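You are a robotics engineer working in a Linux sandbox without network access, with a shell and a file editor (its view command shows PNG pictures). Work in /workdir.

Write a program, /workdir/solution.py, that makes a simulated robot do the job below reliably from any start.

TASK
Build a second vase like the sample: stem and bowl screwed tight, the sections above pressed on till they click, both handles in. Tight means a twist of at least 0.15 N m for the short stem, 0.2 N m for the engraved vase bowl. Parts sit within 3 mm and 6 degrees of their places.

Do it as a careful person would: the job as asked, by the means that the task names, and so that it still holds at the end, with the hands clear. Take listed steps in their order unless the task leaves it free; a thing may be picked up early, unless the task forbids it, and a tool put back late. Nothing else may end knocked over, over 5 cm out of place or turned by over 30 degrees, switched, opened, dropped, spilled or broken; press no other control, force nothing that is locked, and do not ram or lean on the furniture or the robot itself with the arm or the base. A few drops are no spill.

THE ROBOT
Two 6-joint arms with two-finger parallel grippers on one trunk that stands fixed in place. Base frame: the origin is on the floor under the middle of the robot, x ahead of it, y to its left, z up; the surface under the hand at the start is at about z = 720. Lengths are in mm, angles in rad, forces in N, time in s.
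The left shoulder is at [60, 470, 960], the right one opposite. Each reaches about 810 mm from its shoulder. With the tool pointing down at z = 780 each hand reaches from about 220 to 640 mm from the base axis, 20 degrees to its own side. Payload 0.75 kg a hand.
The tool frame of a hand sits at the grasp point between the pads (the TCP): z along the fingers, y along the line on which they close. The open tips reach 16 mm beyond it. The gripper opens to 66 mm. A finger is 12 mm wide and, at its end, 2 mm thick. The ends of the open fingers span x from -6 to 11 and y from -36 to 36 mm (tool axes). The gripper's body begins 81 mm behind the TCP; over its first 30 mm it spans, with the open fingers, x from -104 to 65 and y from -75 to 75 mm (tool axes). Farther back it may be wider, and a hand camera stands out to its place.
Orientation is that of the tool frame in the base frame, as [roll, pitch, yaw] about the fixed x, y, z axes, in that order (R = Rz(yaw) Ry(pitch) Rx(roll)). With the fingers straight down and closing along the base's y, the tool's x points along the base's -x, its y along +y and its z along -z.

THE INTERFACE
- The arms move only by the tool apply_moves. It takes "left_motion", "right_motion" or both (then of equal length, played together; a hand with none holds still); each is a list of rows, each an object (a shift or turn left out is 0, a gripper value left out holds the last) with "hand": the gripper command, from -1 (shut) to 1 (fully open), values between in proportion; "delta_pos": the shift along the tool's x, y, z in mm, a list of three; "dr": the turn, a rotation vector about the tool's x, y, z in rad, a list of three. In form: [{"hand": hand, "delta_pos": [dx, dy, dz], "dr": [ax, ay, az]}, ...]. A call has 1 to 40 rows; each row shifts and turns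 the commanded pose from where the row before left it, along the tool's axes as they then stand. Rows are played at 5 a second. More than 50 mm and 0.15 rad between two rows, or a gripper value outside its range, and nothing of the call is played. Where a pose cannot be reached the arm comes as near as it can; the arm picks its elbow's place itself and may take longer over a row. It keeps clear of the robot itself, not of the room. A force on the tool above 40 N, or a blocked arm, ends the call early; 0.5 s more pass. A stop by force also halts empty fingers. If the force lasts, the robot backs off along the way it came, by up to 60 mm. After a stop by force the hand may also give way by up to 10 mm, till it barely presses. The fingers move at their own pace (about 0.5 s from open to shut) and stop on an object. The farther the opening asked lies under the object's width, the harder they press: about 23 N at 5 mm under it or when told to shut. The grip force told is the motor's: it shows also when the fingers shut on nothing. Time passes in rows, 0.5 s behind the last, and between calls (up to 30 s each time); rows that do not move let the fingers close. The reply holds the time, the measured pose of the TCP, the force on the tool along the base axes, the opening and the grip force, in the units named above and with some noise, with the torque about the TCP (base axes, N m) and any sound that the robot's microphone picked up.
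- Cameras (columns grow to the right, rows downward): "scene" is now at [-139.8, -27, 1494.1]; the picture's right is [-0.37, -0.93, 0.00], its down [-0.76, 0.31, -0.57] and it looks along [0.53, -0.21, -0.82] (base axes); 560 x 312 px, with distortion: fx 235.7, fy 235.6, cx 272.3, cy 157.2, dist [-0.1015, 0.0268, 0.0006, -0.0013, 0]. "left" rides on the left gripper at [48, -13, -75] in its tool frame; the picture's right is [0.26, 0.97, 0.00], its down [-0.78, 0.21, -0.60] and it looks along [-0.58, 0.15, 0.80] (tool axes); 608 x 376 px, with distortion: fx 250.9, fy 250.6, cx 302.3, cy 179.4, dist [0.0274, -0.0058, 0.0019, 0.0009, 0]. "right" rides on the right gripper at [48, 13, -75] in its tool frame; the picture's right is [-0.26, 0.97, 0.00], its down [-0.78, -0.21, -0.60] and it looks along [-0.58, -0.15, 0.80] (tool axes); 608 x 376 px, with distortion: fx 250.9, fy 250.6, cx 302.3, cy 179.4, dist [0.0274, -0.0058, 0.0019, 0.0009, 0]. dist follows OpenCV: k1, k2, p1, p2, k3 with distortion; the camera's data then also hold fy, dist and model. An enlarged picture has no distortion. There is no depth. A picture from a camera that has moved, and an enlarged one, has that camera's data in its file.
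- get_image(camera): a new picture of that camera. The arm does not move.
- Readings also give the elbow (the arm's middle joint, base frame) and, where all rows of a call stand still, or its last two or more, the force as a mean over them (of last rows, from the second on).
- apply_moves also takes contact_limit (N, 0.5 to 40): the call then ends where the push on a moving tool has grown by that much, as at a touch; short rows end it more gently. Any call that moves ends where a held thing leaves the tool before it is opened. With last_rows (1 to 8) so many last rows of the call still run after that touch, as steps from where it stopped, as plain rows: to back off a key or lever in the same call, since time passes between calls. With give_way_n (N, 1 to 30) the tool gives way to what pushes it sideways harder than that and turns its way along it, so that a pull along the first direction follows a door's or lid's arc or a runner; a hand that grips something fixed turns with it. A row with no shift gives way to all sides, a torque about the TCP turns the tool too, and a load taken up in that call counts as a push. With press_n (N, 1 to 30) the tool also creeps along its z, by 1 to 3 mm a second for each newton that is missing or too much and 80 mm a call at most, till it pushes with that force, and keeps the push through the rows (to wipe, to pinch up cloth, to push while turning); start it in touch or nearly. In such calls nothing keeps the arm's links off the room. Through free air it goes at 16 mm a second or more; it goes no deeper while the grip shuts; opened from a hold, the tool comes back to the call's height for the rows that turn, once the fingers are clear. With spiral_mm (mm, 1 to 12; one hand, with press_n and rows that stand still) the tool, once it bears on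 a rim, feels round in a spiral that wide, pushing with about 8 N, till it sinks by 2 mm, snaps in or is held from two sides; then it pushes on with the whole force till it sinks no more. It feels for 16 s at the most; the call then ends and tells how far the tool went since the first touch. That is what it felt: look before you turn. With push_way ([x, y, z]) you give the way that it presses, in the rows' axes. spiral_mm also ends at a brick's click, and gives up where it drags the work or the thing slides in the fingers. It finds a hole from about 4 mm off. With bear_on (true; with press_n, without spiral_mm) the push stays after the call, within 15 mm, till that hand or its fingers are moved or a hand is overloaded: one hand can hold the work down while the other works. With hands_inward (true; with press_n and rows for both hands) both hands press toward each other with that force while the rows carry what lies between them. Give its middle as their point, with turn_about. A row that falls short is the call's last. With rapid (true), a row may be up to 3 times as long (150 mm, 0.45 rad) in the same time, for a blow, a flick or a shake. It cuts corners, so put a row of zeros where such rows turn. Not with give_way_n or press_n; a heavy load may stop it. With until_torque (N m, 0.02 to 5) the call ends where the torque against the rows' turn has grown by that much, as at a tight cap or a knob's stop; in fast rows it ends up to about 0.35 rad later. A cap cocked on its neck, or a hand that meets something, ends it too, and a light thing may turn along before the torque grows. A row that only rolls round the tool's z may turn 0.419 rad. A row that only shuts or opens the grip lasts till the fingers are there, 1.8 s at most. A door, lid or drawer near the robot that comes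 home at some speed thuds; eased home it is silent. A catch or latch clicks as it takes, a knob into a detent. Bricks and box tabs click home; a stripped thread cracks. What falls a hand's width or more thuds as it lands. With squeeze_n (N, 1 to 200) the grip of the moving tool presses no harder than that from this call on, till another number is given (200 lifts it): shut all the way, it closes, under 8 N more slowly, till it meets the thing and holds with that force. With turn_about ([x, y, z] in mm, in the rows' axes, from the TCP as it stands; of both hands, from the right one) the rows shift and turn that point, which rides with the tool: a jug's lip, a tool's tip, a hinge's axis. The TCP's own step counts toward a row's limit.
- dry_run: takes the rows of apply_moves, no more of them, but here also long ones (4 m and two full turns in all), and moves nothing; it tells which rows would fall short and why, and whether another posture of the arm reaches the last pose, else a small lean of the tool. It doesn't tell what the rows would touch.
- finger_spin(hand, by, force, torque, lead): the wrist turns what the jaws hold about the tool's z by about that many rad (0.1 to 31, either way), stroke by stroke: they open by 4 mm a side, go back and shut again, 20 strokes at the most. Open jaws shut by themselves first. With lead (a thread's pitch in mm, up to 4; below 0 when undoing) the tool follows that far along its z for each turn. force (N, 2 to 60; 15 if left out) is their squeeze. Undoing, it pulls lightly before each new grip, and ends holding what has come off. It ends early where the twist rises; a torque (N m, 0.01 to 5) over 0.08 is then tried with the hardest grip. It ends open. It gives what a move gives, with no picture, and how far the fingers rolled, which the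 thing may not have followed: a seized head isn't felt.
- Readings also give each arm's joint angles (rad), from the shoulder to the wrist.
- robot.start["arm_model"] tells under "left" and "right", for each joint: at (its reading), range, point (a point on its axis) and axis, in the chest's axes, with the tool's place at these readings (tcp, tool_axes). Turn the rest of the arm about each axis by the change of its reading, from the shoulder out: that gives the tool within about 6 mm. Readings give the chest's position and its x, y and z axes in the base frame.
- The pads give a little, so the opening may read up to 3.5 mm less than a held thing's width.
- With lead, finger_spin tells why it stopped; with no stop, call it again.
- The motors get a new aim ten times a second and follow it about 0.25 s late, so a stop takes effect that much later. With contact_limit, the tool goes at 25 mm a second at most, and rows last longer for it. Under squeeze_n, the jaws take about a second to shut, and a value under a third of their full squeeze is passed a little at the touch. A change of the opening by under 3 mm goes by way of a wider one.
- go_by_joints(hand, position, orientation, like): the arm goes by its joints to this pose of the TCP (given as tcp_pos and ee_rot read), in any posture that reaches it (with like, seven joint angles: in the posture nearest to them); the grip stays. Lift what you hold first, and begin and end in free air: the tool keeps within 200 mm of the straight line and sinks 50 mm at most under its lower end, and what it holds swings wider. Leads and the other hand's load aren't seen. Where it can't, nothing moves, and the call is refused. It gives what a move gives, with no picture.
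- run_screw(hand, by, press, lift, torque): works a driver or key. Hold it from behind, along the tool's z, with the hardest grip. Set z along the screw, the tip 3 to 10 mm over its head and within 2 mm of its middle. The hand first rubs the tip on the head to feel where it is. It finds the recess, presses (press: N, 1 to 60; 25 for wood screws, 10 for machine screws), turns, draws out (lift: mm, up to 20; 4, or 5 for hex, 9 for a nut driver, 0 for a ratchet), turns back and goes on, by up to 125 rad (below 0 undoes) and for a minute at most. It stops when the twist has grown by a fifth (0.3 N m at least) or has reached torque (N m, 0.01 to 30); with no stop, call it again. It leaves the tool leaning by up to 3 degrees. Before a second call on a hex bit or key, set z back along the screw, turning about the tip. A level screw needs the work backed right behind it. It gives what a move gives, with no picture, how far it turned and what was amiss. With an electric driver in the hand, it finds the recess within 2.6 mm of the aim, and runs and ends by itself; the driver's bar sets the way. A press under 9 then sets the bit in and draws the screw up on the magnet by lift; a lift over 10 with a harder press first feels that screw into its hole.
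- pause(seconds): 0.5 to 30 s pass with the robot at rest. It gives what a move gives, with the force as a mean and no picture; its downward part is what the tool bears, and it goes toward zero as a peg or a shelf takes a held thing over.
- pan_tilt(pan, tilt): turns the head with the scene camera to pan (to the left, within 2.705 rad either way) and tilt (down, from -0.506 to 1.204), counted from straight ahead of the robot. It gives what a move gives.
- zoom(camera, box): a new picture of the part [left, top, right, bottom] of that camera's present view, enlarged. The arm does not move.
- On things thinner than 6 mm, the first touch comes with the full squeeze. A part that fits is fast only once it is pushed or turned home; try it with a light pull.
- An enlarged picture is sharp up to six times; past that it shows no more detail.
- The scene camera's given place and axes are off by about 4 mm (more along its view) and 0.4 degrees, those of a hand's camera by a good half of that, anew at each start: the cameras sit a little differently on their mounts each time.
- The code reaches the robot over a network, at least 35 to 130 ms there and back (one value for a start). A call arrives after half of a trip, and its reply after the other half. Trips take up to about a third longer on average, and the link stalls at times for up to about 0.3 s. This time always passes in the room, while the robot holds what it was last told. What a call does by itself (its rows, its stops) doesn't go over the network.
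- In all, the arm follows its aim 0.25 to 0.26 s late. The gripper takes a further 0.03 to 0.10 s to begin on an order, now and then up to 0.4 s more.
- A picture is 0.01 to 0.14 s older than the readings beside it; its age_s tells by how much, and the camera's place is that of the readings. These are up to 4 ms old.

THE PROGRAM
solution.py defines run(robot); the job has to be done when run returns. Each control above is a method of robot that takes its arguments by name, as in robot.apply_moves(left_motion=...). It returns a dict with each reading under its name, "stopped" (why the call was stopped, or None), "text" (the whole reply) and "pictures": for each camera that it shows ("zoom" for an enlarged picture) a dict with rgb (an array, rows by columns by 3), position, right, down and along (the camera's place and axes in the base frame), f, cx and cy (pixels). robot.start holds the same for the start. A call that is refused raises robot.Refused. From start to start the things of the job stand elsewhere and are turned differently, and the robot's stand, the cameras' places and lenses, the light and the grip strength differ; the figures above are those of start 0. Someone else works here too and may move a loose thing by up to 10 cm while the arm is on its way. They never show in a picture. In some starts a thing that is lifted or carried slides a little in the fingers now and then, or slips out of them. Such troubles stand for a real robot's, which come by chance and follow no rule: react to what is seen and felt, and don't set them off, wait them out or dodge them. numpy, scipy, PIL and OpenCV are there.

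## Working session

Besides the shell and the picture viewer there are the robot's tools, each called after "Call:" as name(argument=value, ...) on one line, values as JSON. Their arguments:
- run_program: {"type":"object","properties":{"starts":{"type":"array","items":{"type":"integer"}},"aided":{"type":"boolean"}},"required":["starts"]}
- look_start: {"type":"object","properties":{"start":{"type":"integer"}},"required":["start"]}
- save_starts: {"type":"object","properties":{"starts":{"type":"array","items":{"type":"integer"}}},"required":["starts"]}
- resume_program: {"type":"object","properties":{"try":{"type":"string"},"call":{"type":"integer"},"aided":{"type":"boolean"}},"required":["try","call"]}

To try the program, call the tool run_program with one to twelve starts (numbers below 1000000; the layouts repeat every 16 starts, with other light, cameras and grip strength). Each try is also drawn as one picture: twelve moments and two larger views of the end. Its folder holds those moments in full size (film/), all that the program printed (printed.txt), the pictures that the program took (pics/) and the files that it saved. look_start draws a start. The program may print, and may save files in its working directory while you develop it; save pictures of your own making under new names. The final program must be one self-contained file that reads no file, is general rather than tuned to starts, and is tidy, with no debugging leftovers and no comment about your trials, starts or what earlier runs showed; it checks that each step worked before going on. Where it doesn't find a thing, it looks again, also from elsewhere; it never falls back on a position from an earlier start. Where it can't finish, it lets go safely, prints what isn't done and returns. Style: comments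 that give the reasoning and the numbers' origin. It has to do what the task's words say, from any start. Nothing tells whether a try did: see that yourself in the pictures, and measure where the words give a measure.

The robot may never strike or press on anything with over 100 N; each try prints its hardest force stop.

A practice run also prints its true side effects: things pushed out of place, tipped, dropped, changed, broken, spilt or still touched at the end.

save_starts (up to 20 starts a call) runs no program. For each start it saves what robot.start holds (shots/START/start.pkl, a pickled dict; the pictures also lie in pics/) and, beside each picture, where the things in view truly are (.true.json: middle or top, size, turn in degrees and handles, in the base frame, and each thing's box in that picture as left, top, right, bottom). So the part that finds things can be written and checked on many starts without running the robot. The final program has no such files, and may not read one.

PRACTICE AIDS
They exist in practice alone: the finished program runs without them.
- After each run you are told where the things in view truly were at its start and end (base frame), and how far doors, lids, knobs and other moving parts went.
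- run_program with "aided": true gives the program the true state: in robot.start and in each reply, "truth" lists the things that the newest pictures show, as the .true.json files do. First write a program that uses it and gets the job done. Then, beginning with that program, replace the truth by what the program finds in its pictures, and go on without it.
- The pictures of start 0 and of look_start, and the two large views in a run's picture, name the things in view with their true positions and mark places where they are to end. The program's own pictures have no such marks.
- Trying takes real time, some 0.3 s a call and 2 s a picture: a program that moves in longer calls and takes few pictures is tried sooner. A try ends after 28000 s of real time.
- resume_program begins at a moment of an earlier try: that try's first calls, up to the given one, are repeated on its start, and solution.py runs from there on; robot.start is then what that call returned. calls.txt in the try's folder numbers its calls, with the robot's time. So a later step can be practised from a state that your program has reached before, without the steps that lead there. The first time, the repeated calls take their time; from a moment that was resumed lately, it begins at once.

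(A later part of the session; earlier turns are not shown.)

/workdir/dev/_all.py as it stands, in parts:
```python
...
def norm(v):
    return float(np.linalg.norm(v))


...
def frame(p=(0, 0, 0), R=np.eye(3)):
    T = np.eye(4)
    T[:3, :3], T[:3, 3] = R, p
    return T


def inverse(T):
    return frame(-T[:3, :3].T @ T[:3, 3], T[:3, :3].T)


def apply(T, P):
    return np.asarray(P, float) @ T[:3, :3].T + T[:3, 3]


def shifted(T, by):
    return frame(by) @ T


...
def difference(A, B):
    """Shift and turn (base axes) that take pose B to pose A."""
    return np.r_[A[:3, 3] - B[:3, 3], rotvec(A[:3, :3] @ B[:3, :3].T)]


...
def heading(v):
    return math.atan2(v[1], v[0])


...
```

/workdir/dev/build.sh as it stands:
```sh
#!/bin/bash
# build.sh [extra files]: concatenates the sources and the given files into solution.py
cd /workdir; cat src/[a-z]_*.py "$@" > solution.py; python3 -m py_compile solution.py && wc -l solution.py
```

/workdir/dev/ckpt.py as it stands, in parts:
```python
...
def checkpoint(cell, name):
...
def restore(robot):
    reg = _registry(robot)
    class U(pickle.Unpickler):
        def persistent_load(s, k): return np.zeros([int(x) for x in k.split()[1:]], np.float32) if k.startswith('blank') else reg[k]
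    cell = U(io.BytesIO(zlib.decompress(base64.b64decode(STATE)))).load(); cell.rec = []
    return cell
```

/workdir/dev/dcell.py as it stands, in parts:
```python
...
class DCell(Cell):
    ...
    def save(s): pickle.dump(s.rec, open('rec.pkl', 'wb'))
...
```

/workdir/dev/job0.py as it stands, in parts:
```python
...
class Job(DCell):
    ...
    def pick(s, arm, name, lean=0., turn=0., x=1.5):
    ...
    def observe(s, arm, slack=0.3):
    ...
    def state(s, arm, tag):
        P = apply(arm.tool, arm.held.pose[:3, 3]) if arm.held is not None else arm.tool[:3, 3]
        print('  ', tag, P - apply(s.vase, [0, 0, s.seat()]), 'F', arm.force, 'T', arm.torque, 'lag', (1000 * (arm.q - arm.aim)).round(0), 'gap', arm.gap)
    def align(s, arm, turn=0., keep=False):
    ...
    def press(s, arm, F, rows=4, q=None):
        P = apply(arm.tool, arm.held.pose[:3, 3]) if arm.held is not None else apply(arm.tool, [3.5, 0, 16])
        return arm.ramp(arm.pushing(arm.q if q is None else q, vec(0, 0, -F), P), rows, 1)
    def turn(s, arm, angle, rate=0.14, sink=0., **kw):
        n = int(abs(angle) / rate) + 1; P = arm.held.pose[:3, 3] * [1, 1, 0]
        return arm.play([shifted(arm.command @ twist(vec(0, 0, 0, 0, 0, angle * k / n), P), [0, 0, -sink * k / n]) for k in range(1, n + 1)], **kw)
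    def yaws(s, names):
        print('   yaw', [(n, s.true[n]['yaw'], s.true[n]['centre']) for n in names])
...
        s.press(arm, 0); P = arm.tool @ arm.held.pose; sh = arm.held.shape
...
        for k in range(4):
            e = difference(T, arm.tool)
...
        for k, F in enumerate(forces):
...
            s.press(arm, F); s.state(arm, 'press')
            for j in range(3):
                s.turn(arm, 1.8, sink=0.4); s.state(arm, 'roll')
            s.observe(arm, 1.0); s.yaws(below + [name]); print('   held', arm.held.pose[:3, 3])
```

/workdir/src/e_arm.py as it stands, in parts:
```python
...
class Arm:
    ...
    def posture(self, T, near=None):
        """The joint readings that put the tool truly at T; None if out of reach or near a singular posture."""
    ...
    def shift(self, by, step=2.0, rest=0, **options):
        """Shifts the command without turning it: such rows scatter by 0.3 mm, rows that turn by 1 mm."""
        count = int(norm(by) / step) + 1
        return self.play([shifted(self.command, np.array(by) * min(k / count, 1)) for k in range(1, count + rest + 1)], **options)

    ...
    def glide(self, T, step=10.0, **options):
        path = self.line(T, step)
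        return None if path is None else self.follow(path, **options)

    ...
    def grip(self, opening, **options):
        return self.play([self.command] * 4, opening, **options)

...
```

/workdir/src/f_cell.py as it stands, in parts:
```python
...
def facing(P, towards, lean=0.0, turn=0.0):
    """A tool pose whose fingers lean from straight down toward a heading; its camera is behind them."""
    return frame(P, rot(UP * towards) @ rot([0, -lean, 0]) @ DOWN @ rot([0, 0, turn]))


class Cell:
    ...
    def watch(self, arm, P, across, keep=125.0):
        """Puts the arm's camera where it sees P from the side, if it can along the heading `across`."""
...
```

```bash
cd /workdir; python3 - <<'EOF'
s=open('dev/job0.py').read()
s=s[:s.index("    def regrip(s")]
s+='''    def regrip(s, arm, name, tip, x=3.5, turn=-2.7):
        s.press(arm, 0); P = arm.tool @ arm.held.pose; sh = arm.held.shape
        arm.grip(min(2 * sh.radius + 14, 66))
        def pose(): at = apply(P, [0, 0, tip]); return facing(at, heading(at - arm.chain.shoulder), 0, turn) @ frame([-x, 0, -16])
        T = pose(); a = abs(arm.q[5] - arm.posture(T)[5])
        if a > 0.3: s.turn(arm, -a)
        arm.glide(T, 3); arm.held.pose = inverse(arm.tool) @ P
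        s.observe(arm, 1.0); P = arm.tool @ arm.held.pose; T = pose()
        for k in range(4):
            e = difference(T, arm.tool)
            if norm(e[:2]) < 0.8 and abs(e[2]) < 0.6: break
            arm.shift(e[:3])
        e = difference(T, arm.tool); arm.grip(0); arm.held.pose = inverse(arm.tool) @ P; print('   regrip', k, 'err', e[:3], 'gap', arm.gap)
    def screw(s, arm, name, forces, tip, below):
        for k, F in enumerate(forces):
            s.regrip(arm, name, tip)
            s.press(arm, F); s.state(arm, 'press')
            for j in range(3):
                s.turn(arm, 1.8, sink=0.4); s.state(arm, 'roll')
            s.observe(arm, 1.0); s.yaws(below + [name]); print('   held', arm.held.pose[:3, 3])
'''
open('dev/job0.py','w').write(s)
EOF
cat > dev/x7.py <<'EOF'

def run(robot):
    c = restore(robot); a = c.arms['left']; b = c.arms['right']
    try:
        a.shift([0, 0, -12.5], 1.5); c.state(a, 'down'); c.yaws(['foot', 'stem'])
        c.screw(a, 'stem', (10, 10, 12, 16), 23.0, ['foot'])
        c.press(a, 0); a.grip(50); a.held = None; c.built.append('stem'); a.glide(shifted(a.tool, [0, 0, 45]), 8); c.observe(a, 1.0)
        checkpoint(c, 'stem')
        c.watch(b, c.vase[:3, 3] + [0, 0, 90], heading(c.vase[:3, 3] - a.chain.shoulder) + math.pi / 2)
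        c.pick(a, 'bowl', x=3.5); c.tag = 'bowl'
        d = c.align(a, -2.7, True)
        checkpoint(c, 'bowl0')
        for k in range(3): a.shift([0, 0, -3.5], 1.5); c.state(a, 'down')
        c.observe(a)
    finally:
        c.save()
EOF
dev/build.sh dev/ckpt.py runs/019_start12/ck_stem0.txt dev/dcell.py dev/job0.py dev/x7.py; sed -n 104,105p runs/019_start12/calls.txt
```

```text
1209 solution.py
104 194.6 s zoom
105 197.4 s apply_moves
```

Call:
resume_program(try="019_start12", call=104, aided=true)

```text
start 12: the program ran to its end; ended at 351 s after 92 calls; force stops 0; side effects: tv bowl is still touched; picture: runs/020_start12/film.png
truly, at the start (base frame, mm): vase foot middle [374.0, 132.0, 741.0], turned 11.0 degrees; black foot bead middle [288.0, 150.0, 725.0], turned 17.0 degrees; scroll handle middle [358.0, -103.0, 773.0], turned -107.0 degrees; scroll handle middle [304.0, -86.0, 773.0], turned -107.0 degrees; short stem middle [445.0, 243.0, 740.0], turned 109.0 degrees; engraved vase bowl middle [510.0, 185.0, 748.0], turned 2.0 degrees; copper band middle [306.0, 284.0, 731.0], turned -141.0 degrees; lugged shoulder middle [460.0, 442.0, 745.0], turned -176.0 degrees; copper collar middle [536.0, 301.0, 730.0], turned -131.0 degrees; black neck middle [325.0, 466.0, 741.0], turned -164.0 degrees; round knop middle [436.0, 354.0, 734.0], turned 30.0 degrees; fluted mouth middle [309.0, 371.0, 743.0], turned -94.0 degrees; handle block middle [333.0, -88.0, 732.0], turned -17.0 degrees; sample vase middle [505.0, -115.0, 864.0], turned -90.0 degrees; sample sign middle [425.0, -135.0, 733.0], turned -90.0 degrees; spanner middle [620.0, 300.0, 725.0], turned -85.0 degrees
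truly, at the end (base frame, mm): vase foot middle [364.0, 136.0, 742.0], turned -117.0 degrees; black foot bead middle [364.0, 136.0, 747.0], turned -102.0 degrees; scroll handle middle [358.0, -103.0, 773.0], turned -107.0 degrees; short stem middle [364.0, 136.0, 772.0], turned 107.0 degrees; engraved vase bowl middle [365.0, 135.0, 815.0], turned 141.0 degrees; copper band middle [306.0, 284.0, 731.0], turned -141.0 degrees; lugged shoulder middle [460.0, 442.0, 745.0], turned -176.0 degrees; copper collar middle [536.0, 301.0, 730.0], turned -131.0 degrees; black neck middle [325.0, 466.0, 741.0], turned -164.0 degrees; round knop middle [436.0, 354.0, 734.0], turned 30.0 degrees; fluted mouth middle [309.0, 371.0, 743.0], turned -94.0 degrees; handle block middle [333.0, -88.0, 732.0], turned -17.0 degrees; sample vase middle [505.0, -115.0, 864.0], turned -90.0 degrees; sample sign middle [425.0, -135.0, 733.0], turned -90.0 degrees; spanner middle [620.0, 300.0, 725.0], turned -85.0 degrees; hammer middle [660.0, 20.0, 736.0], turned -82.0 degrees
 5.] gap 23.0
   roll [-2.42  1.23  0.48] F [-1.5  0.   9.9] T [0.03 0.   0.04] lag [ 0.  3. -6.  2.  7.  7.] gap 23.0
   roll [-2.36  0.93 -0.03] F [-0.5  0.3 11.3] T [0.05 0.01 0.08] lag [ 3.  2. -3. -3.  4.  7.] gap 23.0
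observe 143:0.99 256:0.91 456:0.84 361:0.87 vase [-2.18  0.34 -0.04] cam [ 0.2  1.1 -1.6] held [-0.21 -0.24  0.58] [ 0.3 -0.6] rel [-0.19  0.44  0.59] tilt 0.8
   yaw [('foot', 3.0, [366.0, 135.0, 741.0]), ('stem', 42.0, [366.0, 135.0, 773.0])]
   held [ 3.75  0.21 39.  ]
observe 147:0.98 257:0.88 453:0.85 358:0.73 vase [-0.32  0.42 -0.15] cam [ 0.7  1.  -1.6] held [-0.32 -0.01  0.01] [-0.5  0.3] rel [-0.55  0.01  0.85] tilt 0.8
   regrip 3 err [ 0.27 -1.39 -0.56] gap 23.4
   press [ 0.14 -0.26  0.66] F [ 2.8 -3.2 11.1] T [-0.05  0.05  0.01] lag [-0. -5. -9. -0. -7. -0.] gap 23.4
   roll [-1.95 -0.22  0.01] F [ 0.5 -2.7  8.7] T [0.03 0.06 0.08] lag [  3.  -8.  -2.   1. -10.  10.] gap 23.4
   roll [-1.53  3.02 -1.77] F [ 0.9 -0.9 11.6] T [0.04 0.   0.26] lag [-3. -3. -6.  1.  1. 20.] gap 23.3
   roll [-0.95  1.79 -2.89] F [ 2.1 -2.  12.9] T [ 0.05 -0.04  0.3 ] lag [-1. -1. -7. -1. -3. 18.] gap 23.4
observe 143:0.99 266:0.89 416:0.85 371:0.74 vase [-1.4   0.82  0.24] cam [-0.3  1.1 -1.5] held [-0.15 -0.75  3.12] [-0.2 -0.9] rel [0.63 0.15 0.  ] tilt 0.4
   yaw [('foot', -117.0, [364.0, 136.0, 741.0]), ('stem', 107.0, [364.0, 136.0, 772.0])]
   held [ 5.19  0.16 36.72]
observe 133:0.99 190:0.77 357:0.90 294:0.80 vase [-0.3   0.66 -0.02] cam [-0.7 -0.2 -0.9]
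checkpoint stem call 172
locate bowl (581, 0.8967297762478486) [-0.3  0.8  1.9]
gripped bowl gap 56.6 err [ 1.6 -0.4  1.1] [-0.  -0.2 -0. ] held [ 1.31  0.   54.91]
observe 57:0.70 196:0.83 747:0.92 201:0.71 vase [0.12 0.26 0.4 ] cam [-0.  -0.4 -2.8] held [-0.59 -0.05 -0.26] [-0.1  0.1] rel [-0.72  0.3  21.  ] tilt 0.6
   settle True 3
observe 53:0.68 176:0.85 742:0.92 215:0.71 vase [-0.16  0.15 -0.21] cam [ 0.2 -0.5 -2.7] held [0.   0.01 0.  ] [ 0. -0.] rel [ 0.05 -0.02 13.17] tilt 0.5
checkpoint bowl0 call 191
   down [ 0.11 -0.15  9.91] F [ 0.2 -0.1  0.1] T [ 0.03  0.02 -0.05] lag [-7. 10.  1. -2.  4. -4.] gap 56.6
   down [ 0.25 -0.51  6.82] F [ 0.8 -0.5 -1.1] T [ 0.05  0.03 -0.02] lag [-7. 10.  0. -2.  4. -4.] gap 56.6
   down [ 0.28 -0.65  5.19] F [-0.7  0.7  5.9] T [ 0.16 -0.11  0.02] lag [-6.  6. -1. -2.  8. -3.] gap 56.6
observe 49:0.51 172:0.84 771:0.91 224:0.72 vase [ 0.24 -0.58  0.49] cam [ 0.  -0.5 -2.4] held [ 0.02  0.01 -0.08] [-0.  -0.1] rel [ 0.1  -0.06  4.62] tilt 0.1
```

```bash
cd /workdir; head -34 runs/020_start12/printed.txt
```

```text
   down [-0.2  -0.67  3.68] F [-2.5  3.1  8.7] T [0.1  0.06 0.  ] lag [-3.  4.  2. -2.  4.  2.] gap 26.8
   yaw [('foot', 11.0, [374.0, 132.0, 741.0]), ('stem', -112.0, [374.0, 132.0, 776.0])]
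observe 150:0.97 251:0.86 446:0.85 343:0.78 vase [-0.23  0.01 -0.07] cam [ 0.9  0.9 -1.9] held [-0.28  0.33 -0.01] [-0.2 -0.3] rel [-0.56 -0.05  4.05] tilt 0.6
   regrip 2 err [-0.27  0.5  -0.58] gap 23.0
   press [-0.69  0.47  3.92] F [1.3 0.5 4.7] T [-0.09 -0.08  0.01] lag [-1.  4. -1.  1. -1. -5.] gap 23.0
   roll [-1.15  0.83  3.58] F [0.3 0.  3.8] T [-0.12 -0.09  0.01] lag [-1.  2.  3. -0. -4.  7.] gap 22.9
   roll [-1.49  0.64  3.  ] F [-1.4  0.2  8.7] T [-0.01  0.12  0.11] lag [-1.  4. -1.  2.  2. 10.] gap 22.9
   roll [-1.99  0.6   2.43] F [ 1.3 -0.3 10.1] T [0.12 0.04 0.05] lag [ 1.  4. -1. -2.  3.  3.] gap 22.9
observe 143:0.97 250:0.88 453:0.83 353:0.86 vase [-1.66  0.54  0.05] cam [ 0.3  0.8 -1.6] held [-0.11 -0.03  0.32] [ 0.9 -0.8] rel [-0.16  0.35  2.7 ] tilt 0.8
   yaw [('foot', 10.0, [372.0, 133.0, 741.0]), ('stem', -59.0, [372.0, 133.0, 775.0])]
   held [ 2.93  0.04 38.95]
observe 145:0.97 252:0.85 461:0.83 346:0.70 vase [-0.4   0.31 -0.02] cam [ 0.9  1.1 -1.9] held [-0.31  0.09  0.2 ] [-0.4  0.3] rel [-0.54  0.    2.97] tilt 0.7
   regrip 3 err [ 0.01 -0.2   1.88] gap 23.1
   press [-0.35 -0.11  2.91] F [ 0.4 -0.2  5.4] T [-0.1  -0.02 -0.04] lag [-0.  4. -1.  0. -4.  1.] gap 23.1
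   roll [-3.07  1.06  2.49] F [-1.2  0.   5.3] T [0.05 0.06 0.08] lag [ 2.  0.  7.  1. -3. 15.] gap 23.1
   roll [-2.61  1.14  2.08] F [-3.1  2.1 10.4] T [-0.02 -0.16  0.07] lag [ 0.  5. -2.  3.  8.  8.] gap 22.8
   roll [-3.09  0.65  1.42] F [-0.6  1.5 11.1] T [0.18 0.01 0.07] lag [ 2.  7. -6.  1. 13.  6.] gap 22.8
observe 142:0.96 253:0.91 445:0.81 370:0.91 vase [-2.66  0.23 -0.08] cam [ 0.6  1.3 -1.7] held [-0.15 -0.01  0.17] [-0.  -1.1] rel [-0.2   0.42  1.66] tilt 0.8
   yaw [('foot', 6.0, [369.0, 134.0, 741.0]), ('stem', -9.0, [369.0, 134.0, 774.0])]
   held [ 4.08  0.15 36.88]
observe 150:0.97 255:0.87 460:0.86 353:0.76 vase [-0.58  0.89  0.05] cam [ 0.6  1.  -1.8] held [-0.09 -0.05  0.19] [-0.4  0.2] rel [-0.55  0.01  1.92] tilt 0.7
   regrip 1 err [ 0.01  0.15 -0.48] gap 23.0
   press [-0.48 -0.01  1.69] F [-0.6  0.4  7.3] T [-0.11 -0.08  0.01] lag [-0.  1. -3. -0. -4. -1.] gap 23.0
   roll [-2.81  0.61  1.27] F [-1.1 -0.6  5.2] T [-0.06 -0.06  0.07] lag [ 1. -3.  6.  4. -8.  5.] gap 23.0
   roll [-2.42  1.23  0.48] F [-1.5  0.   9.9] T [0.03 0.   0.04] lag [ 0.  3. -6.  2.  7.  7.] gap 23.0
   roll [-2.36  0.93 -0.03] F [-0.5  0.3 11.3] T [0.05 0.01 0.08] lag [ 3.  2. -3. -3.  4.  7.] gap 23.0
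observe 143:0.99 256:0.91 456:0.84 361:0.87 vase [-2.18  0.34 -0.04] cam [ 0.2  1.1 -1.6] held [-0.21 -0.24  0.58] [ 0.3 -0.6] rel [-0.19  0.44  0.59] tilt 0.8
   yaw [('foot', 3.0, [366.0, 135.0, 741.0]), ('stem', 42.0, [366.0, 135.0, 773.0])]
   held [ 3.75  0.21 39.  ]
observe 147:0.98 257:0.88 453:0.85 358:0.73 vase [-0.32  0.42 -0.15] cam [ 0.7  1.  -1.6] held [-0.32 -0.01  0.01] [-0.5  0.3] rel [-0.55  0.01  0.85] tilt 0.8
   regrip 3 err [ 0.27 -1.39 -0.56] gap 23.4
   press [ 0.14 -0.26  0.66] F [ 2.8 -3.2 11.1] T [-0.05  0.05  0.01] lag [-0. -5. -9. -0. -7. -0.] gap 23.4
   roll [-1.95 -0.22  0.01] F [ 0.5 -2.7  8.7] T [0.03 0.06 0.08] lag [  3.  -8.  -2.   1. -10.  10.] gap 23.4
   roll [-1.53  3.02 -1.77] F [ 0.9 -0.9 11.6] T [0.04 0.   0.26] lag [-3. -3. -6.  1.  1. 20.] gap 23.3
```

```bash
cd /workdir; cat > dev/x8.py <<'EOF'

def run(robot):
    c = restore(robot); a = c.arms['left']; b = c.arms['right']
    try:
        a.shift([0, 0, -10.5], 1.5); c.state(a, 'down'); c.yaws(['foot', 'stem', 'bowl'])
        c.screw(a, 'bowl', (12, 12, 12, 26), 51.2, ['foot', 'stem'])
        c.press(a, 0); a.grip(66); a.held = None; c.built.append('bowl'); a.glide(shifted(a.tool, [0, 0, 45]), 8); c.observe(a, 1.0)
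        c.yaws(['foot', 'stem', 'bowl'])
        checkpoint(c, 'bowl')
        c.watch(b, c.vase[:3, 3] + [0, 0, 120], heading(c.vase[:3, 3] - a.chain.shoulder) + math.pi / 2)
        c.pick(a, 'band', x=3.5); c.tag = 'band'
        d = c.align(a)
        checkpoint(c, 'band0')
        for k in range(3): a.shift([0, 0, -3.], 1.5); c.state(a, 'down')
        for F in (6, 9, 12, 15, 18): c.press(a, F, 2); c.state(a, 'press %d' % F)
        c.observe(a)
    finally:
        c.save()
EOF
dev/build.sh dev/ckpt.py runs/020_start12/ck_bowl0.txt dev/dcell.py dev/job0.py dev/x8.py
```

```text
1211 solution.py
```

Call:
resume_program(try="020_start12", call=191, aided=true)

```text
start 12: the program ran to its end; ended at 513 s after 103 calls; force stops 0; side effects: tv band is still touched; picture: runs/021_start12/film.png
truly, at the start (base frame, mm): vase foot middle [374.0, 132.0, 741.0], turned 11.0 degrees; black foot bead middle [288.0, 150.0, 725.0], turned 17.0 degrees; scroll handle middle [358.0, -103.0, 773.0], turned -107.0 degrees; scroll handle middle [304.0, -86.0, 773.0], turned -107.0 degrees; short stem middle [445.0, 243.0, 740.0], turned 109.0 degrees; engraved vase bowl middle [510.0, 185.0, 748.0], turned 2.0 degrees; copper band middle [306.0, 284.0, 731.0], turned -141.0 degrees; lugged shoulder middle [460.0, 442.0, 745.0], turned -176.0 degrees; copper collar middle [536.0, 301.0, 730.0], turned -131.0 degrees; black neck middle [325.0, 466.0, 741.0], turned -164.0 degrees; round knop middle [436.0, 354.0, 734.0], turned 30.0 degrees; fluted mouth middle [309.0, 371.0, 743.0], turned -94.0 degrees; handle block middle [333.0, -88.0, 732.0], turned -17.0 degrees; sample vase middle [505.0, -115.0, 864.0], turned -90.0 degrees; sample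 sign middle [425.0, -135.0, 733.0], turned -90.0 degrees; spanner middle [620.0, 300.0, 725.0], turned -85.0 degrees
truly, at the end (base frame, mm): vase foot middle [357.0, 139.0, 741.0], turned 88.0 degrees; black foot bead middle [358.0, 139.0, 747.0], turned 103.0 degrees; scroll handle middle [358.0, -103.0, 773.0], turned -107.0 degrees; short stem middle [357.0, 139.0, 772.0], turned -53.0 degrees; engraved vase bowl middle [357.0, 139.0, 810.0], turned -19.0 degrees; copper band middle [357.0, 139.0, 843.0], turned -153.0 degrees; lugged shoulder middle [460.0, 442.0, 745.0], turned -176.0 degrees; copper collar middle [536.0, 301.0, 730.0], turned -131.0 degrees; black neck middle [325.0, 466.0, 741.0], turned -164.0 degrees; round knop middle [436.0, 354.0, 734.0], turned 30.0 degrees; fluted mouth middle [309.0, 371.0, 743.0], turned -94.0 degrees; handle block middle [333.0, -88.0, 732.0], turned -17.0 degrees; sample vase middle [505.0, -115.0, 864.0], turned -90.0 degrees; sample sign middle [425.0, -135.0, 733.0], turned -90.0 degrees; spanner middle [620.0, 300.0, 725.0], turned -85.0 degrees; hammer middle [660.0, 20.0, 736.0], turned -82.0 degrees
7  0.12 -0.06] lag [  1. -20. -16.   1. -11.   1.] gap 52.1
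   roll [-0.05  0.79 -4.94] F [ 1.6 -3.1 16.8] T [ 0.04 -0.04  0.12] lag [ -1. -20. -17.   3.  -9.   7.] gap 52.1
   roll [ 2.14  4.58 -4.97] F [ 0.9  1.4 20.5] T [ 0.01 -0.23  0.4 ] lag [ -7. -19. -21.  -5.   1.  20.] gap 52.1
   roll [-0.74  1.73 -5.3 ] F [ 0.8  0.5 20.8] T [-0.01 -0.13  0.4 ] lag [ -1. -20. -19.   1.  -1.  17.] gap 52.1
observe 37:0.24 110:0.22 913:0.95 203:0.91 vase [-0.41  1.13  1.46] cam [-0.8 -0.2 -2.5] held [ 0.1  -0.07  2.22] [-0.4 -0.5] rel [ 0.    0.32 -4.55] tilt 0.3
   yaw [('foot', 88.0, [357.0, 139.0, 741.0]), ('stem', -53.0, [357.0, 139.0, 772.0]), ('bowl', -19.0, [357.0, 139.0, 810.0])]
   held [ 3.53  0.34 65.63]
observe 881:0.94 244:0.69 vase [-0.38  0.98 -3.99] cam [-0.7 -1.1 -2.8]
   yaw [('foot', 88.0, [357.0, 139.0, 741.0]), ('stem', -53.0, [357.0, 139.0, 772.0]), ('bowl', -19.0, [357.0, 139.0, 810.0])]
checkpoint bowl call 261
locate band (734, 0.8760217983651226) [ 0.9 -1.  -0.7]
gripped band gap 58.0 err [-1.5  1.6 -0.5] [ 0.   0.3 -0.3] held [ 6.45  0.   20.42]
observe 697:0.88 1133:0.88 276:0.75 vase [ 0.33  0.47 -0.55] cam [-0.5 -0.6 -2.1] held [ 0.7  -0.09 -0.25] [-0.1 -0. ] rel [ 0.28 -0.59 17.32] tilt 0.4
   settle True 9
observe 492:0.92 1192:0.88 295:0.79 vase [ 0.12 -0.1   0.17] cam [-0.2 -0.9 -2.2] held [ 0.02 -0.01 -0.06] [ 0.  -0.1] rel [ 0.04 -0.23  7.59] tilt 0.3
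checkpoint band0 call 284
   down [ 0.25 -0.67  6.22] F [0.9 0.2 0.8] T [ 0.04 -0.03 -0.05] lag [ -8.  10.  -2.   2.   7. -10.] gap 57.9
   down [-0.12 -0.47  3.32] F [-0.3 -0.6  0.7] T [ 0.05  0.03 -0.04] lag [ -8.   8.   1.   2.   5. -10.] gap 57.9
   down [-0.   -0.57  1.2 ] F [0.7 1.3 2.7] T [0.01 0.08 0.  ] lag [-8.  8. -2.  2.  9. -8.] gap 57.9
   press 6 [-0.15 -0.35  1.07] F [-0.1 -0.5  2.4] T [-0.04 -0.05  0.02] lag [-1.  9.  6. -1. -0.  0.] gap 57.9
   # 289 apply_moves heard: snap
   press 9 [-0.04 -0.29  0.7 ] F [ 1.4 -0.2  1.7] T [ 0.01  0.01 -0.03] lag [-1.  4.  3. -2. -2.  0.] gap 57.9
   press 12 [ 0.17 -0.19 -0.23] F [ 0.2 -0.7  7.7] T [-0.08  0.09  0.  ] lag [-2.  1. -1. -2. -1.  0.] gap 57.9
   press 15 [ 0.17 -0.19 -0.23] F [-0.3  0.3 10.7] T [-0.02  0.12  0.  ] lag [-1. -6. -5. -2.  1.  0.] gap 57.9
   press 18 [ 0.22 -0.18 -0.22] F [ 0.7  0.1 13.6] T [ 0.1  -0.05  0.01] lag [ -2. -11.  -9.  -1.   1.  -2.] gap 57.9
observe 243:0.75 1112:0.88 307:0.80 vase [ 0.08 -0.26 -0.3 ] cam [-0.2 -0.4 -2.1] held [-0.04  0.01 -0.01] [-0.2 -0.1] rel [0.13 0.05 0.06] tilt 0.1
```

```bash
cd /workdir; head -38 runs/021_start12/printed.txt
```

```text
   down [ 0.36 -0.71  4.95] F [-1.1  2.2  7.7] T [ 0.13 -0.09 -0.02] lag [-6.  8. -2. -1.  8. -3.] gap 56.5
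   yaw [('foot', -117.0, [364.0, 136.0, 742.0]), ('stem', 107.0, [365.0, 136.0, 772.0]), ('bowl', 141.0, [365.0, 135.0, 815.0])]
observe 43:0.60 164:0.87 883:0.93 203:0.72 vase [-0.24 -0.13  0.28] cam [-0.2 -0.8 -2.7] held [-0.93  0.61 -0.21] [-0.1 -0.8] rel [-0.13 -0.03  4.63] tilt 0.3
   regrip 3 err [-0.08 -0.16  0.34] gap 51.9
   press [ 0.09 -0.18  4.52] F [ 1.6 -1.   7.4] T [-0.15  0.08  0.03] lag [-0.  1. -5.  1. -4.  0.] gap 51.9
   roll [-0.03  0.37  4.57] F [ 1.9 -2.6  5. ] T [-0.1   0.05  0.04] lag [-1. -2.  0.  2. -7.  5.] gap 51.9
   roll [-0.35 -1.26  3.34] F [ 2.3 -2.9  8.3] T [-0.02  0.22  0.09] lag [ 1.  2. -4.  4. -7. 14.] gap 51.9
   roll [-1.13 -0.68  2.26] F [ 1.7 -2.4  9. ] T [0.18 0.07 0.1 ] lag [ 3.  5. -7.  1. -1.  8.] gap 51.9
observe 32:0.41 153:0.90 883:0.95 202:0.64 vase [-0.58 -0.4  -0.16] cam [-0.4 -0.3 -2.5] held [0.15 0.07 0.88] [ 0.4 -0.6] rel [-0.08  0.    3.3 ] tilt 0.1
   yaw [('foot', -118.0, [363.0, 136.0, 741.0]), ('stem', 106.0, [363.0, 136.0, 772.0]), ('bowl', -168.0, [363.0, 136.0, 813.0])]
   held [ 3.   -0.05 65.9 ]
observe 34:0.41 147:0.89 887:0.94 216:0.72 vase [-0.24  0.52  0.23] cam [-0.6 -0.7 -2.6] held [-0.08  0.24 -0.01] [ 0.4 -0.2] rel [-0.03 -0.02  3.32] tilt 0.3
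   regrip 3 err [ 0.55 -0.6   2.99] gap 56.2
   press [-0.15 -0.06  2.63] F [ 0.7 -1.5  6.8] T [-0.1  -0.1   0.07] lag [-1.  1. -3.  3. -5.  0.] gap 56.2
   roll [-2.59  0.41  1.99] F [-0.8 -0.8  6. ] T [-0.04  0.04  0.08] lag [ 3. -1.  1.  2. -2. 11.] gap 56.2
   roll [-3.9  -0.09  1.21] F [-3.7  0.5 11.1] T [-0.04  0.07  0.14] lag [ 5.  2. -2.  4.  4. 14.] gap 56.2
   roll [-4.41  0.5   0.64] F [-0.5  1.5 11.8] T [0.16 0.03 0.11] lag [ 5.  2. -3.  4.  7.  6.] gap 56.2
observe 53:0.15 135:0.36 865:0.96 224:0.96 vase [-1.57  1.01  1.42] cam [-0.3 -0.2 -2.6] held [ 0.34 -0.33  1.31] [-0.5 -0.7] rel [-2.16 -1.06  0.52] tilt 0.1
   yaw [('foot', -126.0, [359.0, 136.0, 741.0]), ('stem', 98.0, [359.0, 136.0, 772.0]), ('bowl', -123.0, [360.0, 136.0, 812.0])]
   held [ 4.83  0.37 62.67]
observe 38:0.34 136:0.40 917:0.94 221:0.71 vase [-2.02 -0.71  1.43] cam [-0.4 -0.4 -2.5] held [-0.13  0.07 -0.2 ] [ 0.1 -0.4] rel [-0.23 -0.17 -0.89] tilt 0.4
   regrip 3 err [ 0.2   0.19 -1.01] gap 52.2
   press [-0.04 -0.18 -1.04] F [1.1 0.  7.9] T [-0.08  0.07  0.  ] lag [-1.  0. -4.  1. -2.  1.] gap 52.2
   roll [-0.28  0.27 -1.29] F [ 0.4 -1.2  6.2] T [ 0.09 -0.01  0.07] lag [-1. -2. -1.  1. -4.  9.] gap 52.2
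   roll [-1.62  0.36 -1.75] F [-1.5 -0.4  7.2] T [-0.09 -0.08  0.09] lag [ 0. -1. -2.  2.  0.  6.] gap 52.2
   roll [-1.58  0.15 -2.44] F [-1.3  0.6 11.2] T [ 0.09 -0.02  0.08] lag [ 2.  1. -6. -1.  4.  7.] gap 52.2
observe 33:0.45 118:0.32 946:0.95 220:0.76 vase [-1.82 -0.37  0.25] cam [-0.5 -0.6 -2.4] held [-0.26 -0.06 -0.01] [-0.1 -0. ] rel [-0.01  0.43 -2.7 ] tilt 0.4
   yaw [('foot', -129.0, [358.0, 137.0, 741.0]), ('stem', 94.0, [358.0, 137.0, 772.0]), ('bowl', -71.0, [358.0, 137.0, 811.0])]
   held [ 2.42  0.24 68.32]
observe 30:0.40 119:0.34 924:0.93 230:0.68 vase [ 0.04  0.74 -0.32] cam [-0.5 -0.7 -2.6] held [0.02 0.34 0.03] [ 0.1 -0.5] rel [-0.07 -0.04 -2.31] tilt 0.2
   regrip 2 err [-0.11  0.15 -0.52] gap 52.1
   press [-0.12  0.22 -4.59] F [ 2.7 -4.6 17.2] T [-0.07  0.12 -0.06] lag [  1. -20. -16.   1. -11.   1.] gap 52.1
   roll [-0.05  0.79 -4.94] F [ 1.6 -3.1 16.8] T [ 0.04 -0.04  0.12] lag [ -1. -20. -17.   3.  -9.   7.] gap 52.1
   roll [ 2.14  4.58 -4.97] F [ 0.9  1.4 20.5] T [ 0.01 -0.23  0.4 ] lag [ -7. -19. -21.  -5.   1.  20.] gap 52.1
   roll [-0.74  1.73 -5.3 ] F [ 0.8  0.5 20.8] T [-0.01 -0.13  0.4 ] lag [ -1. -20. -19.   1.  -1.  17.] gap 52.1
observe 37:0.24 110:0.22 913:0.95 203:0.91 vase [-0.41  1.13  1.46] cam [-0.8 -0.2 -2.5] held [ 0.1  -0.07  2.22] [-0.4 -0.5] rel [ 0.    0.32 -4.55] tilt 0.3
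   yaw [('foot', 88.0, [357.0, 139.0, 741.0]), ('stem', -53.0, [357.0, 139.0, 772.0]), ('bowl', -19.0, [357.0, 139.0, 810.0])]
   held [ 3.53  0.34 65.63]
```

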